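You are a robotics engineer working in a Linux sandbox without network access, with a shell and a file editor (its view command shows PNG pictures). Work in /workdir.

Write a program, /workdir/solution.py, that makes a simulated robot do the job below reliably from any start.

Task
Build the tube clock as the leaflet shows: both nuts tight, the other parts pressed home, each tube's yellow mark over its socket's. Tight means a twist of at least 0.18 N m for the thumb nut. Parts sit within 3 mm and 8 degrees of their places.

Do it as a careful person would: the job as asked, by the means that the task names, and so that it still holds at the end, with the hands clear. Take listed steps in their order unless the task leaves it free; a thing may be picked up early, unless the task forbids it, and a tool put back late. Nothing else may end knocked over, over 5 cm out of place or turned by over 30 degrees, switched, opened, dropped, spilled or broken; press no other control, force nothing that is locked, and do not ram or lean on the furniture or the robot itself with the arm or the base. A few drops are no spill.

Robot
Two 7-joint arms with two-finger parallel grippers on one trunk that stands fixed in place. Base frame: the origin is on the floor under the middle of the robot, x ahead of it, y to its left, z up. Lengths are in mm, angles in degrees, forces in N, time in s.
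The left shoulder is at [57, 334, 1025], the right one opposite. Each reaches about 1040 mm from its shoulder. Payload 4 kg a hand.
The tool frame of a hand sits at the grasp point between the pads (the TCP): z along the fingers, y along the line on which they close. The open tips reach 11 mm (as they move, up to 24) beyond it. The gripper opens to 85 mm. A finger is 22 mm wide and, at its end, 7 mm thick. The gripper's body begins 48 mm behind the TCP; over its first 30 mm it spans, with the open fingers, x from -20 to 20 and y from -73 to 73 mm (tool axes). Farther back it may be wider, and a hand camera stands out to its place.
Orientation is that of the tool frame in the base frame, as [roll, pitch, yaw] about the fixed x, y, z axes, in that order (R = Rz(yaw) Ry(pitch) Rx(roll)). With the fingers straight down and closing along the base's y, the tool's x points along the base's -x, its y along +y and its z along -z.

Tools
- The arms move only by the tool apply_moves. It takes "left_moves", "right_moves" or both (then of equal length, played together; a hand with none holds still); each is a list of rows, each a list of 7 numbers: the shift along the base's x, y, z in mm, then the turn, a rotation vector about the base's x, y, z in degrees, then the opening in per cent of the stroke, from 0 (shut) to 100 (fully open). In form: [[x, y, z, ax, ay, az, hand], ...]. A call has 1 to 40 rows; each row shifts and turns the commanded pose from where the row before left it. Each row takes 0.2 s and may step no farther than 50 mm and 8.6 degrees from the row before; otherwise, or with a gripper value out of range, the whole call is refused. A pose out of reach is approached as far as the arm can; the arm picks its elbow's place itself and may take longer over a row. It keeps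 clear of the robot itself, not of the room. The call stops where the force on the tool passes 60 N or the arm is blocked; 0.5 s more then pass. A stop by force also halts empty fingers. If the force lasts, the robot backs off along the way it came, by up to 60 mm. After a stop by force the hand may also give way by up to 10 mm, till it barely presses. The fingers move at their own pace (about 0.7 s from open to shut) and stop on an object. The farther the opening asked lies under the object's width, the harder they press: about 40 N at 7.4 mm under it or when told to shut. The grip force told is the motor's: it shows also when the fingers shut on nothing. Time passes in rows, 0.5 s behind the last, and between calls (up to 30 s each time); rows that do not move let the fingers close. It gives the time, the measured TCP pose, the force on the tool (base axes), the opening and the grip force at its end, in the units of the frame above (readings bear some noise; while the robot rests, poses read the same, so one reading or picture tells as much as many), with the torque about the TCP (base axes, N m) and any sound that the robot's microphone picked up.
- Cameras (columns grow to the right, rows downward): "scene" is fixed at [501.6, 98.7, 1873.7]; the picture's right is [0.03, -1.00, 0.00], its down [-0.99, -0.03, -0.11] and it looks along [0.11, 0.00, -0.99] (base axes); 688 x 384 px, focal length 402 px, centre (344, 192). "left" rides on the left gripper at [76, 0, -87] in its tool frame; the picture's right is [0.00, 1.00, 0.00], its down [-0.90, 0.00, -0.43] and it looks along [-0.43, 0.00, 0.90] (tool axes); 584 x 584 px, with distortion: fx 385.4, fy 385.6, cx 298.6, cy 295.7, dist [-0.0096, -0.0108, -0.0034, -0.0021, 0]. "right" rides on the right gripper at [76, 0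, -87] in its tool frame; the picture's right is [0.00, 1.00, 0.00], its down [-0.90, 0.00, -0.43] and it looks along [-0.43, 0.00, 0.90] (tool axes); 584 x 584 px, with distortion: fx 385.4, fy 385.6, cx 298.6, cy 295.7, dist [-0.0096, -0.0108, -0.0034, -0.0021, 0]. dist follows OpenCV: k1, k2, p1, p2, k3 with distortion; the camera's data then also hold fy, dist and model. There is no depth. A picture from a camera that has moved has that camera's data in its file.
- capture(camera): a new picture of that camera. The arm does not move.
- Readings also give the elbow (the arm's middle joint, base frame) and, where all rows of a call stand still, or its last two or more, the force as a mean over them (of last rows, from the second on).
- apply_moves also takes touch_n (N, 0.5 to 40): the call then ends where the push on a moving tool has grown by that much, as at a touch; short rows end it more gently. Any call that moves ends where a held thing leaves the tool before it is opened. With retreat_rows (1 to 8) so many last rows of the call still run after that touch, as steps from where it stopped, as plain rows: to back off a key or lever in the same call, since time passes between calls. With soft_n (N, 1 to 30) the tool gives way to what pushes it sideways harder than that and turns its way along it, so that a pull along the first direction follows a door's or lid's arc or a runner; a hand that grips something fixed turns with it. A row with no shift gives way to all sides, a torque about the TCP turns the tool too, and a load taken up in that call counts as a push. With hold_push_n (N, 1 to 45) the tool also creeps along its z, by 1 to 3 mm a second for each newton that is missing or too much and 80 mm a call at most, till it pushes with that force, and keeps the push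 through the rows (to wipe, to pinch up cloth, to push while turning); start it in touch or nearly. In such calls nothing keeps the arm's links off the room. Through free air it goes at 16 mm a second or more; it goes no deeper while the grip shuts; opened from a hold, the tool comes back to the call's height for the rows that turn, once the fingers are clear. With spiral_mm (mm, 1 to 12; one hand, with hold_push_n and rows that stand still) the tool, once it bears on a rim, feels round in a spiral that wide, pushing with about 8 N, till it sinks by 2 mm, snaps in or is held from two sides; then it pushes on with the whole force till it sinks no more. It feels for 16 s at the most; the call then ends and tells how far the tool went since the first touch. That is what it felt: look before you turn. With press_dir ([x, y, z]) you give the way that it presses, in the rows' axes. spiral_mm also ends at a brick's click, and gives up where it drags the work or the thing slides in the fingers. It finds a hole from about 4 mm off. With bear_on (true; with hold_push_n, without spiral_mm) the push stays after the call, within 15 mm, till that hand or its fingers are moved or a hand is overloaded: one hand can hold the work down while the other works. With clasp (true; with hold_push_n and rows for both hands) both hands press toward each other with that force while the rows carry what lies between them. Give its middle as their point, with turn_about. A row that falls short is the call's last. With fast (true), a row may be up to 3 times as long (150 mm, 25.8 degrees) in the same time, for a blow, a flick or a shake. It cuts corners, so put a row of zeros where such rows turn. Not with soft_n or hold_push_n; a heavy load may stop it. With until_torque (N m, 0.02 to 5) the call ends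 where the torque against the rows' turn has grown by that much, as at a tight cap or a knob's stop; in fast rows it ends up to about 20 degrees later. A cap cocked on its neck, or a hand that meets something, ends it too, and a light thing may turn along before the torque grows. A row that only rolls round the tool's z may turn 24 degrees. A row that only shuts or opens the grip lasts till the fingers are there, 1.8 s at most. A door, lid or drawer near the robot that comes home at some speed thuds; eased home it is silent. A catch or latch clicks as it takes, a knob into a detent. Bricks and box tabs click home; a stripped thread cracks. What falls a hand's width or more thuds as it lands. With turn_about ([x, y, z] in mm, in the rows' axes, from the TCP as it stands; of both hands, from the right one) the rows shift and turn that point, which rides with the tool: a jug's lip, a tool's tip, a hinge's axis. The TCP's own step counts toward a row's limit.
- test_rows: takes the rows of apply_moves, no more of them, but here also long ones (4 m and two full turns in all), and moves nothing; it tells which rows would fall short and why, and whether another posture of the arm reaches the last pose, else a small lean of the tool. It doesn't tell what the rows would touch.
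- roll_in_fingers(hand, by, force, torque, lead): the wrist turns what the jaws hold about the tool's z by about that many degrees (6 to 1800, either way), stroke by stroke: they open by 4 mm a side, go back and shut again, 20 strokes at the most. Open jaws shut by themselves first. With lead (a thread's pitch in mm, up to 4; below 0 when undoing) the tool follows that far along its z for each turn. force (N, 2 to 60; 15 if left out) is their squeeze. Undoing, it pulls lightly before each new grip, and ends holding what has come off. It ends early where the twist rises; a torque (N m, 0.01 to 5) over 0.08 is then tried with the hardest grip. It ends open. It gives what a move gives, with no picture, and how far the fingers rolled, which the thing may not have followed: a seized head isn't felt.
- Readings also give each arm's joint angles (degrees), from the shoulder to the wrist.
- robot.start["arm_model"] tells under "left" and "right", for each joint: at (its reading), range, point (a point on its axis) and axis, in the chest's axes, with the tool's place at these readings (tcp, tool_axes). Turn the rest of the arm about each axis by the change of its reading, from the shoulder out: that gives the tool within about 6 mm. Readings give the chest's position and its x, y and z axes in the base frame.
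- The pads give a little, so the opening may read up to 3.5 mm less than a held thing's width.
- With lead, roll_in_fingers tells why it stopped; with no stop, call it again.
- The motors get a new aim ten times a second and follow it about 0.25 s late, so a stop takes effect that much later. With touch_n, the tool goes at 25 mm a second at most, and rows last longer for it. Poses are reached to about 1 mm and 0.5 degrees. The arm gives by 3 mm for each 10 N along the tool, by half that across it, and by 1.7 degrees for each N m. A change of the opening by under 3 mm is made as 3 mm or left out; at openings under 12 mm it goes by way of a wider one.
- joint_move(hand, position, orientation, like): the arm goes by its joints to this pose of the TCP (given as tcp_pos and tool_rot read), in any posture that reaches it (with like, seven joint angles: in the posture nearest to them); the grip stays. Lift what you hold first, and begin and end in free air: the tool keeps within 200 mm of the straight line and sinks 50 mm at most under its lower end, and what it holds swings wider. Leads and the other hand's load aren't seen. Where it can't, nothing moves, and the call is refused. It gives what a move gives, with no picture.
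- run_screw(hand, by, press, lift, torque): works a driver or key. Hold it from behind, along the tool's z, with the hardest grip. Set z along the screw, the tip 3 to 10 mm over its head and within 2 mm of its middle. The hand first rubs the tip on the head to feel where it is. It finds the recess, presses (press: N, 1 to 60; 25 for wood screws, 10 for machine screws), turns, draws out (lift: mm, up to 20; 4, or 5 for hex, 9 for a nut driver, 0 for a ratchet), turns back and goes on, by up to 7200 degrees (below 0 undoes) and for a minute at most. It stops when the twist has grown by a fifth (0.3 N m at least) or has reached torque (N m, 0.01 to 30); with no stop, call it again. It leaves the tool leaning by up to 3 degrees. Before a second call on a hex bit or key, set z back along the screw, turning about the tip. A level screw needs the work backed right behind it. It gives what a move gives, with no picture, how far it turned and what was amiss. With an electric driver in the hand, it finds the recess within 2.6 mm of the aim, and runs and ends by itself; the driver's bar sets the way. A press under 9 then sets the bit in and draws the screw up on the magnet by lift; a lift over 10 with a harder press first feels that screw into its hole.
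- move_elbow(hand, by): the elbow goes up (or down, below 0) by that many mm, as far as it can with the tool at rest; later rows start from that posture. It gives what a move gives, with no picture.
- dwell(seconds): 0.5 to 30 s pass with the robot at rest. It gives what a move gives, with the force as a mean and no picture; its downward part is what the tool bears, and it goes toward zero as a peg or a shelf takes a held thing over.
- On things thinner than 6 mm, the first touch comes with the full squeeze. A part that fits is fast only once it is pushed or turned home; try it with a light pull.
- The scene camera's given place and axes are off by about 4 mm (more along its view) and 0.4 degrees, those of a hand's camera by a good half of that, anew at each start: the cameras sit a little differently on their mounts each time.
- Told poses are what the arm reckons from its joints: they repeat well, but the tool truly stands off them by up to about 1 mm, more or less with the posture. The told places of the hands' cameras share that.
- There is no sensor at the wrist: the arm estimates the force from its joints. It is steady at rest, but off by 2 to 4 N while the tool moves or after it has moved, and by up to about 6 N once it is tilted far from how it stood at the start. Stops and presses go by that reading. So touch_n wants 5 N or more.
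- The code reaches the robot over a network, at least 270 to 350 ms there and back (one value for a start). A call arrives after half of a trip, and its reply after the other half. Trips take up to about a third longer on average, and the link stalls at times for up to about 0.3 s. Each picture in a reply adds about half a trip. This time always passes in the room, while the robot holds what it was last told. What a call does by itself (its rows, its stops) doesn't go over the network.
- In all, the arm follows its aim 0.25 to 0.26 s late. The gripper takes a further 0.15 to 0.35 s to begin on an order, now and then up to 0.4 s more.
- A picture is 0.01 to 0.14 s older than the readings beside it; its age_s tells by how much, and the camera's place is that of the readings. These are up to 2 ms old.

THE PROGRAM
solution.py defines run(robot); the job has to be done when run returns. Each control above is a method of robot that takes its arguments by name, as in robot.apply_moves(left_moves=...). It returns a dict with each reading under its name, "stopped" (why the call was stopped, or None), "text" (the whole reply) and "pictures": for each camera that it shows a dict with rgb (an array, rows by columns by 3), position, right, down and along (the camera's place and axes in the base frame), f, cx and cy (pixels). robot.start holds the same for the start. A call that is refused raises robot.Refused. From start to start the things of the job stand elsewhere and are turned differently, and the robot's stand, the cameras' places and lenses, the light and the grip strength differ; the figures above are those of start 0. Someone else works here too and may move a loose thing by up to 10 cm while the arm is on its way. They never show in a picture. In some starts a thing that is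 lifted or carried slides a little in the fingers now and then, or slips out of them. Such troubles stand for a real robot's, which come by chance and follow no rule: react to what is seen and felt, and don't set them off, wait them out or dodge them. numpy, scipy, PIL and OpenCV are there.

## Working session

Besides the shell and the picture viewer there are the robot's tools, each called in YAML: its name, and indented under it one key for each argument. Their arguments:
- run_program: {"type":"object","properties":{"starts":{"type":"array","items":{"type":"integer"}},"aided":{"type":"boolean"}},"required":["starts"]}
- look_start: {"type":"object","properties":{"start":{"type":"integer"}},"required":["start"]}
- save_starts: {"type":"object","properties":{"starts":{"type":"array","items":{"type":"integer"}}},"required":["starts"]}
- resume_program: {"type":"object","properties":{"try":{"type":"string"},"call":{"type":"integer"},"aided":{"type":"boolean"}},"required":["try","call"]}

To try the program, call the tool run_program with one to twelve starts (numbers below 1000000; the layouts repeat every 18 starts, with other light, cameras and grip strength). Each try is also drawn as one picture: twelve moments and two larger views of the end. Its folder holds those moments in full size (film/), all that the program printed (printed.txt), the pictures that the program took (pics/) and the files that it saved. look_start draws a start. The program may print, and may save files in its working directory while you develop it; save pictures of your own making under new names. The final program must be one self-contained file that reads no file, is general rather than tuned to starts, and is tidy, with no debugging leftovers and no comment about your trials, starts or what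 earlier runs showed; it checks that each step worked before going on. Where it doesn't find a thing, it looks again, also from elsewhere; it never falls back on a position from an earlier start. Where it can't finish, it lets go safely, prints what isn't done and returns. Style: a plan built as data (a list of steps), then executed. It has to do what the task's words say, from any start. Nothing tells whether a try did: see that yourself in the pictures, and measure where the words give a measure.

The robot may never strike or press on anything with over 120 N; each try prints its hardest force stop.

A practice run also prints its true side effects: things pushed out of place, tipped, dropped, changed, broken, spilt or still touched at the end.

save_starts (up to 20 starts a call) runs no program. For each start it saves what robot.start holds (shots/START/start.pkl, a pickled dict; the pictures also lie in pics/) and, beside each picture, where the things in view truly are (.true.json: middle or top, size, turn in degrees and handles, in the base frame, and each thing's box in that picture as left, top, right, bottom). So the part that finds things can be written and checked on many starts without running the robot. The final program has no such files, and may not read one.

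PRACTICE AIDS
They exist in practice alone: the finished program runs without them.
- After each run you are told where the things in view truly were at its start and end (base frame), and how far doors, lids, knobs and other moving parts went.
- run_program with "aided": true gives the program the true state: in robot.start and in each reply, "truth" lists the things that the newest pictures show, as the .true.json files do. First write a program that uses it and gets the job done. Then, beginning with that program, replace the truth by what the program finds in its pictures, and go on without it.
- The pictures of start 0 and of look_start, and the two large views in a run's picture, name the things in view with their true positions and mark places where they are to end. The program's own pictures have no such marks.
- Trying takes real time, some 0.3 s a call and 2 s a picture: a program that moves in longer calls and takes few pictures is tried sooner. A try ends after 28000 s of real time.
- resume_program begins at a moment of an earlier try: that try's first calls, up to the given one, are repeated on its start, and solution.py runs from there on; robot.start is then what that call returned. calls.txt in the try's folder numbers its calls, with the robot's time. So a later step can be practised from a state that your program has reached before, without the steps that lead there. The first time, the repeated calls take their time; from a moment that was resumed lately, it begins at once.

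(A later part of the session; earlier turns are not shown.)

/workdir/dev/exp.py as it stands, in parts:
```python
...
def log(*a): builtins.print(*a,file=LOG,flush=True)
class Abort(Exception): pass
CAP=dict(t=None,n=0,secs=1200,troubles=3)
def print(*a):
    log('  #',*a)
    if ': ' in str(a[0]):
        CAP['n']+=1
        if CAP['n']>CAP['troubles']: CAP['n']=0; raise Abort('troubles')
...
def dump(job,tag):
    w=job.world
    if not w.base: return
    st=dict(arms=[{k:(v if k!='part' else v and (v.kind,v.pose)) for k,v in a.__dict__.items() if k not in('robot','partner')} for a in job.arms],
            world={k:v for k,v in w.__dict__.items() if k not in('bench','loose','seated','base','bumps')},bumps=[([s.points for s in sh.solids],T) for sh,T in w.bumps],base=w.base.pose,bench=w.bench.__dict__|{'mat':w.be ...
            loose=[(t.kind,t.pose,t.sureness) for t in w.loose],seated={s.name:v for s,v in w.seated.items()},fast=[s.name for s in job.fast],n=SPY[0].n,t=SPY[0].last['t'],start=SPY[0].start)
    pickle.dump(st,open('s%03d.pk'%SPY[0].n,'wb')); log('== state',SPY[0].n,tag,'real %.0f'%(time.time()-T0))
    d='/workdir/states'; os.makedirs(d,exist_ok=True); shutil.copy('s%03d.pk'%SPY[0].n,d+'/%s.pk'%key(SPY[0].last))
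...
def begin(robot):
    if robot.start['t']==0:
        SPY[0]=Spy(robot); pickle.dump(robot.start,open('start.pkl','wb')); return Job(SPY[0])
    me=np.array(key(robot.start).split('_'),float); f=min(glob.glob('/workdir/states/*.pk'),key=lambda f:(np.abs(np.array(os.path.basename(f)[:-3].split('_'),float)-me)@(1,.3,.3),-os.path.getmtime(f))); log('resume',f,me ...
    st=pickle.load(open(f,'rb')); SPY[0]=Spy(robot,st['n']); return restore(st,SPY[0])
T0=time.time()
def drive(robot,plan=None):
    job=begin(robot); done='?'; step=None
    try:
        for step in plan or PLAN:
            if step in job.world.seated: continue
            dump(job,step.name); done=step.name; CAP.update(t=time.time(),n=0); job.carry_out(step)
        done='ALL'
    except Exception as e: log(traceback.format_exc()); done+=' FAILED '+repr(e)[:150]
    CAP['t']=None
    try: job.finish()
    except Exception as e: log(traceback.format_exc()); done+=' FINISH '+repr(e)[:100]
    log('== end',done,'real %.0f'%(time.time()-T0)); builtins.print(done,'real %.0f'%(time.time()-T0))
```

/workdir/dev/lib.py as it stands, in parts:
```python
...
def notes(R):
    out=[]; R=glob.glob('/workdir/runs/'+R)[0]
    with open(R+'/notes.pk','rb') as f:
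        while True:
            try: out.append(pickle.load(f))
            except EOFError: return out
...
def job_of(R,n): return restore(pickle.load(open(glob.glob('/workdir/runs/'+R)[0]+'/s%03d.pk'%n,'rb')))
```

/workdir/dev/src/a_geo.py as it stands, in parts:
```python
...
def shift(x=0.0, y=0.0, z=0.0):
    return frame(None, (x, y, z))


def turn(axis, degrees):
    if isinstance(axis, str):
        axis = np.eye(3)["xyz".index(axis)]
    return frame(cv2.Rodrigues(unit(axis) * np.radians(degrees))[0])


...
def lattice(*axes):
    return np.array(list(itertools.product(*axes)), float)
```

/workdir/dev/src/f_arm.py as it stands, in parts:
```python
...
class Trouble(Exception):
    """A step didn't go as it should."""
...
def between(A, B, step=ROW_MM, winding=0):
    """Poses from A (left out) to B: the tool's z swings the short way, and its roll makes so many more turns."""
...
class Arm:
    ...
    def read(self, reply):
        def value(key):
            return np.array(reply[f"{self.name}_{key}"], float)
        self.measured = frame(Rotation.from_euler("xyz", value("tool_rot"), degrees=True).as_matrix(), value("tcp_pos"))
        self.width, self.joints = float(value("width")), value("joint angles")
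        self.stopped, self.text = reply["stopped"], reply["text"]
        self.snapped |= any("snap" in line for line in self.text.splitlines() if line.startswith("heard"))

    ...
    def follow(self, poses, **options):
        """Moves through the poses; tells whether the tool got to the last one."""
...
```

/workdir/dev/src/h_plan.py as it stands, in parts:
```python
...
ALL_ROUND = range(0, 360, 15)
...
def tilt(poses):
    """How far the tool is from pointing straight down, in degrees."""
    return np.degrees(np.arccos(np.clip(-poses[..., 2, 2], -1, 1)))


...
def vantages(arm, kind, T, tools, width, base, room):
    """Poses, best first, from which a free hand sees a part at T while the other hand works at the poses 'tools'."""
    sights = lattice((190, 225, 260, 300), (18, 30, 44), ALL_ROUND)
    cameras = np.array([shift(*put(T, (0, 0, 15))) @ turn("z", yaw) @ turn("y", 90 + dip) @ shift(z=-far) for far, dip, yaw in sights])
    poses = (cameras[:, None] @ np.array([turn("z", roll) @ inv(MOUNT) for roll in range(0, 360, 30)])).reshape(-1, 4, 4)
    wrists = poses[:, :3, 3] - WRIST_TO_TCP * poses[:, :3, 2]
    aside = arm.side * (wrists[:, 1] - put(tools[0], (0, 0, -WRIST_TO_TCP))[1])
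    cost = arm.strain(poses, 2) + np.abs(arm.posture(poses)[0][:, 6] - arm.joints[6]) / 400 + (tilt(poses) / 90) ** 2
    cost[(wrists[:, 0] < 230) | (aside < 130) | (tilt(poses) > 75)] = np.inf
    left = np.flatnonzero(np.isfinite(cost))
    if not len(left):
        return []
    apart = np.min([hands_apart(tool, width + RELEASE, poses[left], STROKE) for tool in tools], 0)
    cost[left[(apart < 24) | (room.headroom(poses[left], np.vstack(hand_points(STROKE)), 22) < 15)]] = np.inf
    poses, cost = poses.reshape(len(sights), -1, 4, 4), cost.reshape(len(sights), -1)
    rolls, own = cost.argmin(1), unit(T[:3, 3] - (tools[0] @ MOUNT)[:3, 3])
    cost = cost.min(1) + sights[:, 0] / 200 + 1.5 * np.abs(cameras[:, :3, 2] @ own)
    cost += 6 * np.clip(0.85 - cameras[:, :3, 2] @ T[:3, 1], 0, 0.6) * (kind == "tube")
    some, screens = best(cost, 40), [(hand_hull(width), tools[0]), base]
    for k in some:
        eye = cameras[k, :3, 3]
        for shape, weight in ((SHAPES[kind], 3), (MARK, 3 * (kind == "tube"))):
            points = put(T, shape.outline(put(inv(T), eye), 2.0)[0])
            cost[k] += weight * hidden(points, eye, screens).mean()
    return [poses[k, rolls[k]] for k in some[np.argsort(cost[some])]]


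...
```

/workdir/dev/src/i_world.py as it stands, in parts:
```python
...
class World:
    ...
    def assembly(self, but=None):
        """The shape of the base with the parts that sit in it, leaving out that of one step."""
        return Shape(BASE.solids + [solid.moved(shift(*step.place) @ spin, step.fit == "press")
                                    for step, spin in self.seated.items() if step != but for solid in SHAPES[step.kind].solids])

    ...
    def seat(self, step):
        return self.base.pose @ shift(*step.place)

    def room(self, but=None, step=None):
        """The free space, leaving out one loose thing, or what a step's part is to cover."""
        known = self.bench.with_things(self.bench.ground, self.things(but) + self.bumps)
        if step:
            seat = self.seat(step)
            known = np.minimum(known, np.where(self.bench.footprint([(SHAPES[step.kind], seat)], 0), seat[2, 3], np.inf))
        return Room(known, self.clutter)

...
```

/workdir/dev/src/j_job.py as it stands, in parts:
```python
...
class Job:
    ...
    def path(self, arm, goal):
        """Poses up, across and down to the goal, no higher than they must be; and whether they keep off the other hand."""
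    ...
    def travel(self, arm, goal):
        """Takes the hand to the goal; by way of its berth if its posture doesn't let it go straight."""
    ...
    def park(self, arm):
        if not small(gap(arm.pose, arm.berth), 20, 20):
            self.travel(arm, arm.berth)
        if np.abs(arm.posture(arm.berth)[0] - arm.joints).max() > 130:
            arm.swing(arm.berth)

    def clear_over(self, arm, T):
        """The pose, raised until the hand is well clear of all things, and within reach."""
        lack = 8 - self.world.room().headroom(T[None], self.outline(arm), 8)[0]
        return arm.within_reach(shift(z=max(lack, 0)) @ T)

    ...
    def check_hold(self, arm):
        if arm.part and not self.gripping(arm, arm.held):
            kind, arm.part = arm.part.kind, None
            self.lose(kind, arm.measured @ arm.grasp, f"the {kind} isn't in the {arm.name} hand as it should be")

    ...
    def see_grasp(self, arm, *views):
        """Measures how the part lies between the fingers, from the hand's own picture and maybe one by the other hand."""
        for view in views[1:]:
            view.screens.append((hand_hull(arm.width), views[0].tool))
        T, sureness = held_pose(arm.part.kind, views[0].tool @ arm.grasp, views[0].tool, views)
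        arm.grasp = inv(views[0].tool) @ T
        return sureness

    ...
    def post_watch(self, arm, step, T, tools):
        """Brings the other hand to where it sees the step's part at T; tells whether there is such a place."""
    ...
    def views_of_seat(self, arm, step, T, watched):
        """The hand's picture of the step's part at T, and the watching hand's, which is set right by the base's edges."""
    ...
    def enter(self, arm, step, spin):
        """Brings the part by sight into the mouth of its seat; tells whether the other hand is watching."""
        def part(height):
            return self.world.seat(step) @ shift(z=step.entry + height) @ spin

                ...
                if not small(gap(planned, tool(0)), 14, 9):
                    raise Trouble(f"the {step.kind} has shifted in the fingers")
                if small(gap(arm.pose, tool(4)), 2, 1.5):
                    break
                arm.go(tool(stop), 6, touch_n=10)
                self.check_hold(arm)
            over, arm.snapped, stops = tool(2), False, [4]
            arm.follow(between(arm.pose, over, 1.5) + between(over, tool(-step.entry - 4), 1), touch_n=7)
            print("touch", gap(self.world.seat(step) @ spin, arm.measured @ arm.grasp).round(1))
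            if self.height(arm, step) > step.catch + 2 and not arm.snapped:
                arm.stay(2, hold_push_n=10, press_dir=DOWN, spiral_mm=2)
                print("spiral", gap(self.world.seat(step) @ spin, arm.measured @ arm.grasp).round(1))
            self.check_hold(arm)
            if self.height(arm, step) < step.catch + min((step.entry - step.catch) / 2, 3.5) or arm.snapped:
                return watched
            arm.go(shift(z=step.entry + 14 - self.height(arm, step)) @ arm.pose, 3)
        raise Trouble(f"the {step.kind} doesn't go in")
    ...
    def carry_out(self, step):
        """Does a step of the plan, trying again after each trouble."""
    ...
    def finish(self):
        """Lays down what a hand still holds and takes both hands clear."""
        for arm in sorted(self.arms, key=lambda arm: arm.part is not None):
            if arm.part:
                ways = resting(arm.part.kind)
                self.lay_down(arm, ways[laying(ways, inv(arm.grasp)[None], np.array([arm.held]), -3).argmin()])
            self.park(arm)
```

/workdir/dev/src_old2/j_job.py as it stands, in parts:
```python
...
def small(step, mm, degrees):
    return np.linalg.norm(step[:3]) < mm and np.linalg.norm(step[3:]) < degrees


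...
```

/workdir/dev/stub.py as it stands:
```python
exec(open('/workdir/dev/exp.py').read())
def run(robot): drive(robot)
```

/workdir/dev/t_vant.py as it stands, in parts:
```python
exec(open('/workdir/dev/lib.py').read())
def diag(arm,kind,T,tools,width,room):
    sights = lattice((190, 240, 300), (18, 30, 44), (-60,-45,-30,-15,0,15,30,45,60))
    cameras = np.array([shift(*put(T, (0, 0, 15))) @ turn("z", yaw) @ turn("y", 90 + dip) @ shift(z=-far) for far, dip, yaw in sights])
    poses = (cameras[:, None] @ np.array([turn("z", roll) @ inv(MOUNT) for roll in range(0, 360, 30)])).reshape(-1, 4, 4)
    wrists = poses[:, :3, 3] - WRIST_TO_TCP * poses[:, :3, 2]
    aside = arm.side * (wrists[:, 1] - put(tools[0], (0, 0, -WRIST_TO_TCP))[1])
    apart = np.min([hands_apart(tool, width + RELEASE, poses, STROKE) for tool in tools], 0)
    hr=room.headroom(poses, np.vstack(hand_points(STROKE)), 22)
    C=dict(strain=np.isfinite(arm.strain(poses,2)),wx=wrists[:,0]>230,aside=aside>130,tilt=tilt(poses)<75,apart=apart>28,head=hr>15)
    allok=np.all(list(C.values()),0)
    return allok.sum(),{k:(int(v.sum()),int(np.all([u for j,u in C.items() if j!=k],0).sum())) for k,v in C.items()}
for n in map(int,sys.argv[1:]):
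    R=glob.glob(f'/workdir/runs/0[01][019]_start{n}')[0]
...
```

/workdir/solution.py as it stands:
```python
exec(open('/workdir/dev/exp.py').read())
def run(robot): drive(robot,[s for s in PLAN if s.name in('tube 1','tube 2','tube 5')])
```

```bash
cd /workdir; grep -E 'grasp|post|move|# ' runs/025_start2/log.txt | sed -n '12,24p' | cut -c1-150;  grep -E 'grasp|post|move|# ' runs/025_start4/log.txt | sed -n '1,12p' | cut -c1-150; grep -E 'grasp|post' runs/025_start1/log.txt | tail -5| cut -c1-150;  grep -E 'grasp|post' runs/025_start4/log.txt | tail -5| cut -c1-150
```

```text
  # confirm [-0.5  0.2 -0.1  0.2  0.8 -0.3] 0.73 [np.float64(0.59), np.float64(0.76)] 63.95286232268571 True
  grasp [82] [-0.5  0.2 -0.4 -0.1 -0.1 -0.1] 0.41 err [-0.6  0.3 -0.9] tilt 69/68 yaw 114.0/116 0s
  move seat
  post False az 78 dip 27 far 748
  grasp [84] [-0.7 -0.4 -0.5  0.2 -0.7  0.2] 0.66 err [-0.8 -0.5 -1. ] tilt 1/1 yaw -91.0/-90 0s
  grasp [86] [-0.  -0.1 -0.1  0.1 -0.2  0.1] 0.57 err [-0.8 -0.5 -1.7] tilt 0/0 yaw -91.0/-90 0s
  grasp [88] [-0.1 -0.  -0.1  0.  -0.1  0.1] 0.56 err [-1.4 -0.4 -1.3] tilt 0/0 yaw -91.0/-90 0s
  # touch [ 0.9 -0.1  0.7  0.1 -0.5 -0.2]
  # pushed -0.4
  # confirm [ 0.  -0.4  1.9 -0.1  0.  -0. ] 0.66 [np.float64(0.66)] 0.0 True
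  grasp [102] [-0.2  0.1 -0.4  0.  -0.6 -0. ] 0.75 err [-0.9 -0.8  0.2] tilt 91/90 yaw -57.0/-51 0s
  move pass
  grasp [106, 107] [ 0.4 -0.1 -1.1 -0.  -1.7 -0. ] 0.52 err [-0.2  0.5  0.1] tilt 70/71 yaw 68.0/68 1s
  grasp [41] [-1.3  0.   2.7 -0.1  2.6  0.2] 0.71 err [0.8 0.4 1.9] tilt 90/89 yaw -62.0/-70 1s
  move pass
  grasp [45, 46] [-0.7 -0.1  1.6 -0.1 -1.1  0.1] 0.55 err [ 0.7 -0.5  0.4] tilt 36/36 yaw -62.0/-62 1s
  grasp [52, 53] [-0.4 -0.   0.1  0.  -0.1 -1.6] 0.71 err [ 0.9 -0.   0.4] tilt 36/36 yaw -62.0/-61 1s
  move seat
  post True az 120 dip 21 far 266
  grasp [58, 59] [ 0.1 -0.1  0.1  0.1  0.3  0.7] 0.76 err [ 0.1 -0.6 -0.3] tilt 1/1 yaw -92.0/-91 1s
  grasp [61, 62] [ 0.2  0.  -0.1  0.1  0.5 -0.4] 0.64 err [ 0.4 -0.6  0.1] tilt 0/1 yaw -91.0/-90 1s
  grasp [64, 65] [ 0.3  0.   0.  -0.   0.4  0. ] 0.67 err [-0.1 -0.6 -0.1] tilt 1/0 yaw -91.0/-90 1s
  # touch [-0.   0.3  1.7 -0.1  0.2  0. ]
  # pushed 0.2
  # confirm [-0.3  0.2 -0.1  0.3  0.2 -0.2] 0.76 [np.float64(0.69), np.float64(0.7)] 19.22671654076854 True
  post True az -105 dip 21 far 308
  grasp [154, 155] [ 0.2 -0.6 -1.4  2.3 -1.2  5.8] 0.62 err [ 1.1 -0.5  0. ] tilt 2/1 yaw -94.0/-96 1s
  grasp [157, 158] [-0.2  0.   0.4  0.2  0.1  0.9] 0.7 err [ 0.9 -0.3  0.8] tilt 1/0 yaw -88.0/-91 1s
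  grasp [160, 161] [ 0.3  0.1 -0.6 -0.9 -0.1 -2.8] 0.68 err [0.9 0.3 0.2] tilt 1/0 yaw -87.0/-87 1s
  grasp [163, 164] [-0.2 -0.   0.3 -0.1  0.1 -0.4] 0.69 err [ 1.1  0.  -0. ] tilt 1/0 yaw -90.0/-90 1s
  grasp [133, 134] [ 0.5 -0.2 -0.8  0.2  1.6  1. ] 0.54 err [1.7 2.7 0.4] tilt 31/29 yaw 73.0/81 1s
  post True az -135 dip 33 far 268
  grasp [139, 140] [ 0.3 -0.3 -2.2  2.4 -2.1  6.3] 0.69 err [0.4 0.5 0.2] tilt 2/2 yaw -98.0/-97 1s
  grasp [142, 143] [-0.1 -0.1  0.2  0.5  0.   1.3] 0.75 err [-0.2 -0.4  0.6] tilt 0/0 yaw -91.0/-92 1s
  grasp [145, 146] [ 0.1 -0.1 -0.1  0.1  0.2 -0.4] 0.75 err [ 0.2 -0.3  0.7] tilt 0/0 yaw -90.0/-90 1s
```

```bash
cd /workdir; cat > /tmp/t.py <<'E'
exec(open('/workdir/dev/lib.py').read())
src=open('/workdir/dev/t_vant.py').read(); exec(src[src.index('def diag'):src.index('for n in map')])
job=job_of('025_start2',71); N=[n for n in notes('025_start2') if n[1]=='grasp' and n[0]==82][0]; w=job.world
arm=job.arms[0]; st=PLAN[11]; print(st.name); g=N[4]; arm.held=18; arm.width=18
P=w.seat(st)@shift(z=st.entry+6); tl=P@inv(g); print(tl.round(2),tilt(tl))
print(diag(arm.partner,'tube',P,[tl,shift(z=-14)@tl,shift(z=14)@tl],18,w.room()))
V=vantages(arm.partner,'tube',P,[tl,shift(z=-14)@tl,shift(z=14)@tl],18,(w.assembly(),w.base.pose),w.room()); print(len(V))
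arm.pose=shift(z=14)@tl; arm.partner.opening=85
for v in V[:8]:
    e=(v@MOUNT)[:3,3]-P[:3,3]; print(np.degrees(np.arctan2(-e[1],-e[0])).round(),v[:3,3].round(),job.path(arm.partner,v)[1])
E
python /tmp/t.py; grep -E '^8[0-9] ' runs/025_start2/log.txt | cut -c1-120
```

```text
tube 2
[[  0.12   0.99   0.11 630.36]
 [  0.7   -0.16   0.7  159.37]
 [  0.71  -0.    -0.71 864.41]
 [  0.     0.     0.     1.  ]] 45.12463919404306
(np.int64(0), {'strain': (300, 1), 'wx': (858, 0), 'aside': (48, 56), 'tilt': (756, 1), 'apart': (416, 11), 'head': (845, 0)})
0
80 apply l [594.5, 503.2, 790.4] F [-0.6, 0.6, 0.5] w 18.7 42 J [-28, 85, 55, 60, 56] t 195
81 apply l [594.6, 503.4, 821.0] F [-0.8, 0.6, 0.1] w 18.4 42 J [-31, 84, 54, 64, 58] t 197
83 apply l [632.1, 159.9, 878.9] F [-1.0, 0.5, -2.2] w 18.4 42 J [6, 50, 35, 90, -122] t 206
85 apply l touch_n=10 [629.0, 160.0, 868.5] F [-1.1, -0.1, -2.2] M [0.21, -0.12, -0.1] w 18.4 41 J [4, 52, 37, 89, -125]
87 apply l touch_n=10 [630.5, 159.7, 862.1] F [-1.4, -0.4, -0.4] M [0.12, -0.06, -0.04] w 18.4 42 J [4, 52, 37, 88, -125
89 apply l touch_n=7 [629.3, 159.1, 850.3] F [-3.1, 0.1, 4.4] M [0.15, -0.02, -0.16] w 18.4 42 J [4, 53, 37, 86, -126] t
```

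```bash
cd /workdir; python - <<'E'
p='dev/src/h_plan.py'; s=open(p).read()
s=s.replace("sights = lattice((190, 225, 260, 300), (18, 30, 44), ALL_ROUND)","sights = lattice((190, 225, 260, 300, 360, 430), (18, 30, 44), ALL_ROUND)")
open(p,'w').write(s)
p='dev/src/j_job.py'; s=open(p).read()
i=s.index("        def part(height):"); j=s.index("            print(\"touch\"")
s=s[:i]+'''        def part(height, twist=0):
            return self.world.seat(step) @ shift(z=step.entry + height) @ spin @ turn("z", twist)

        def tool(height, twist=0):
            return part(height, twist) @ inv(arm.grasp)
        planned, stops = tool(0), [10, 4]
        self.park(arm.partner)
        self.travel(arm, self.clear_over(arm, tool(20)))
        watched = self.post_watch(arm, step, part(6), [tool(6), tool(-step.entry), arm.pose])
        for twist in (0, 6, -6) if step.kind == "tube" else (0, 0, 0):
            for stop in stops + [4, 4]:
                views = self.views_of_seat(arm, step, arm.pose @ arm.grasp, watched)
                self.check_hold(arm)
                self.see_grasp(arm, *views)
                if not small(gap(planned, tool(0)), 14, 12):
                    raise Trouble(f"the {step.kind} has shifted in the fingers")
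                if small(gap(arm.pose, tool(4, twist)), 2, 1.5):
                    break
                arm.go(tool(stop, twist), 6, touch_n=10)
                self.check_hold(arm)
            over, arm.snapped, stops = tool(2, twist), False, [4]
            arm.follow(between(arm.pose, over, 1.5) + between(over, tool(-step.entry - 4, twist), 1), touch_n=7)
'''+s[j:]
open(p,'w').write(s)
p='dev/exp.py'; s=open(p).read()
i=s.index("def drive(")
s=s[:i]+'''def drive(robot,plan=None):
    job=begin(robot); bad=[]
    for step in plan or PLAN:
        if step in job.fast: continue
        dump(job,step.name); CAP.update(t=time.time(),n=0)
        try: job.carry_out(step)
        except Exception as e:
            log(traceback.format_exc()); bad.append(step.name+' '+repr(e)[:70]); CAP['t']=None
            try: job.finish()
            except Exception as e: log(traceback.format_exc()); bad.append('FINISH '+repr(e)[:70]); break
            if len(bad)>2 or not job.world.base or step.kind=='plate': break
    CAP['t']=None
    try: job.finish()
    except Exception as e: log(traceback.format_exc()); bad.append('FINISH '+repr(e)[:70])
    log('== end',bad,'real %.0f'%(time.time()-T0)); builtins.print(bad or 'ALL','real %.0f'%(time.time()-T0))
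'''
s=s.replace("secs=1200","secs=1400")
open(p,'w').write(s)
E
python /tmp/t.py | tail -9; cp dev/stub.py solution.py; python - <<'E'
import ast,glob,builtins
src=''.join(open(f).read() for f in sorted(glob.glob('/workdir/dev/src/*.py')))
t=ast.parse(src); defined=set(dir(builtins))
for n in ast.walk(t):
    if isinstance(n,(ast.FunctionDef,ast.ClassDef)): defined.add(n.name)
    elif isinstance(n,ast.Name) and isinstance(n.ctx,ast.Store): defined.add(n.id)
    elif isinstance(n,ast.arg): defined.add(n.arg)
    elif isinstance(n,ast.alias): defined.add(n.asname or n.name)
    elif isinstance(n,ast.ExceptHandler): defined.add(n.name)
used={n.id for n in ast.walk(t) if isinstance(n,ast.Name) and isinstance(n.ctx,ast.Load)}|{n.attr for n in ast.walk(t) if isinstance(n,ast.Attribute)}
print('undefined',{n.id for n in ast.walk(t) if isinstance(n,ast.Name) and n.id not in defined})
print('unused',[n.name for n in ast.walk(t) if isinstance(n,(ast.FunctionDef,ast.ClassDef)) and n.name not in used and not n.name.startswith('__')],[x.id for n in t.body if isinstance(n,ast.Assign) for x in ast.walk(n.targets[0]) if isinstance(x,ast.Name) and x.id not in used])
E
```

```text
9
45.0 [ 458.  -23. 1006.] True
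60.0 [507. -98. 937.] False
120.0 [725. -41. 915.] True
105.0 [ 684. -122.  937.] True
75.0 [ 571. -116.  948.] False
90.0 [ 617. -122.  948.] False
120.0 [744. -81. 983.] True
120.0 [759. -98. 937.] True
undefined set()
unused ['Job', 'press', 'lay', 'screw', 'carry_out', 'finish'] []
```

```bash
cd /workdir; rm -rf dev/src_026; cp -r dev/src dev/src_026; du -sh runs states
```

```text
5.8G	runs
1003M	states
```

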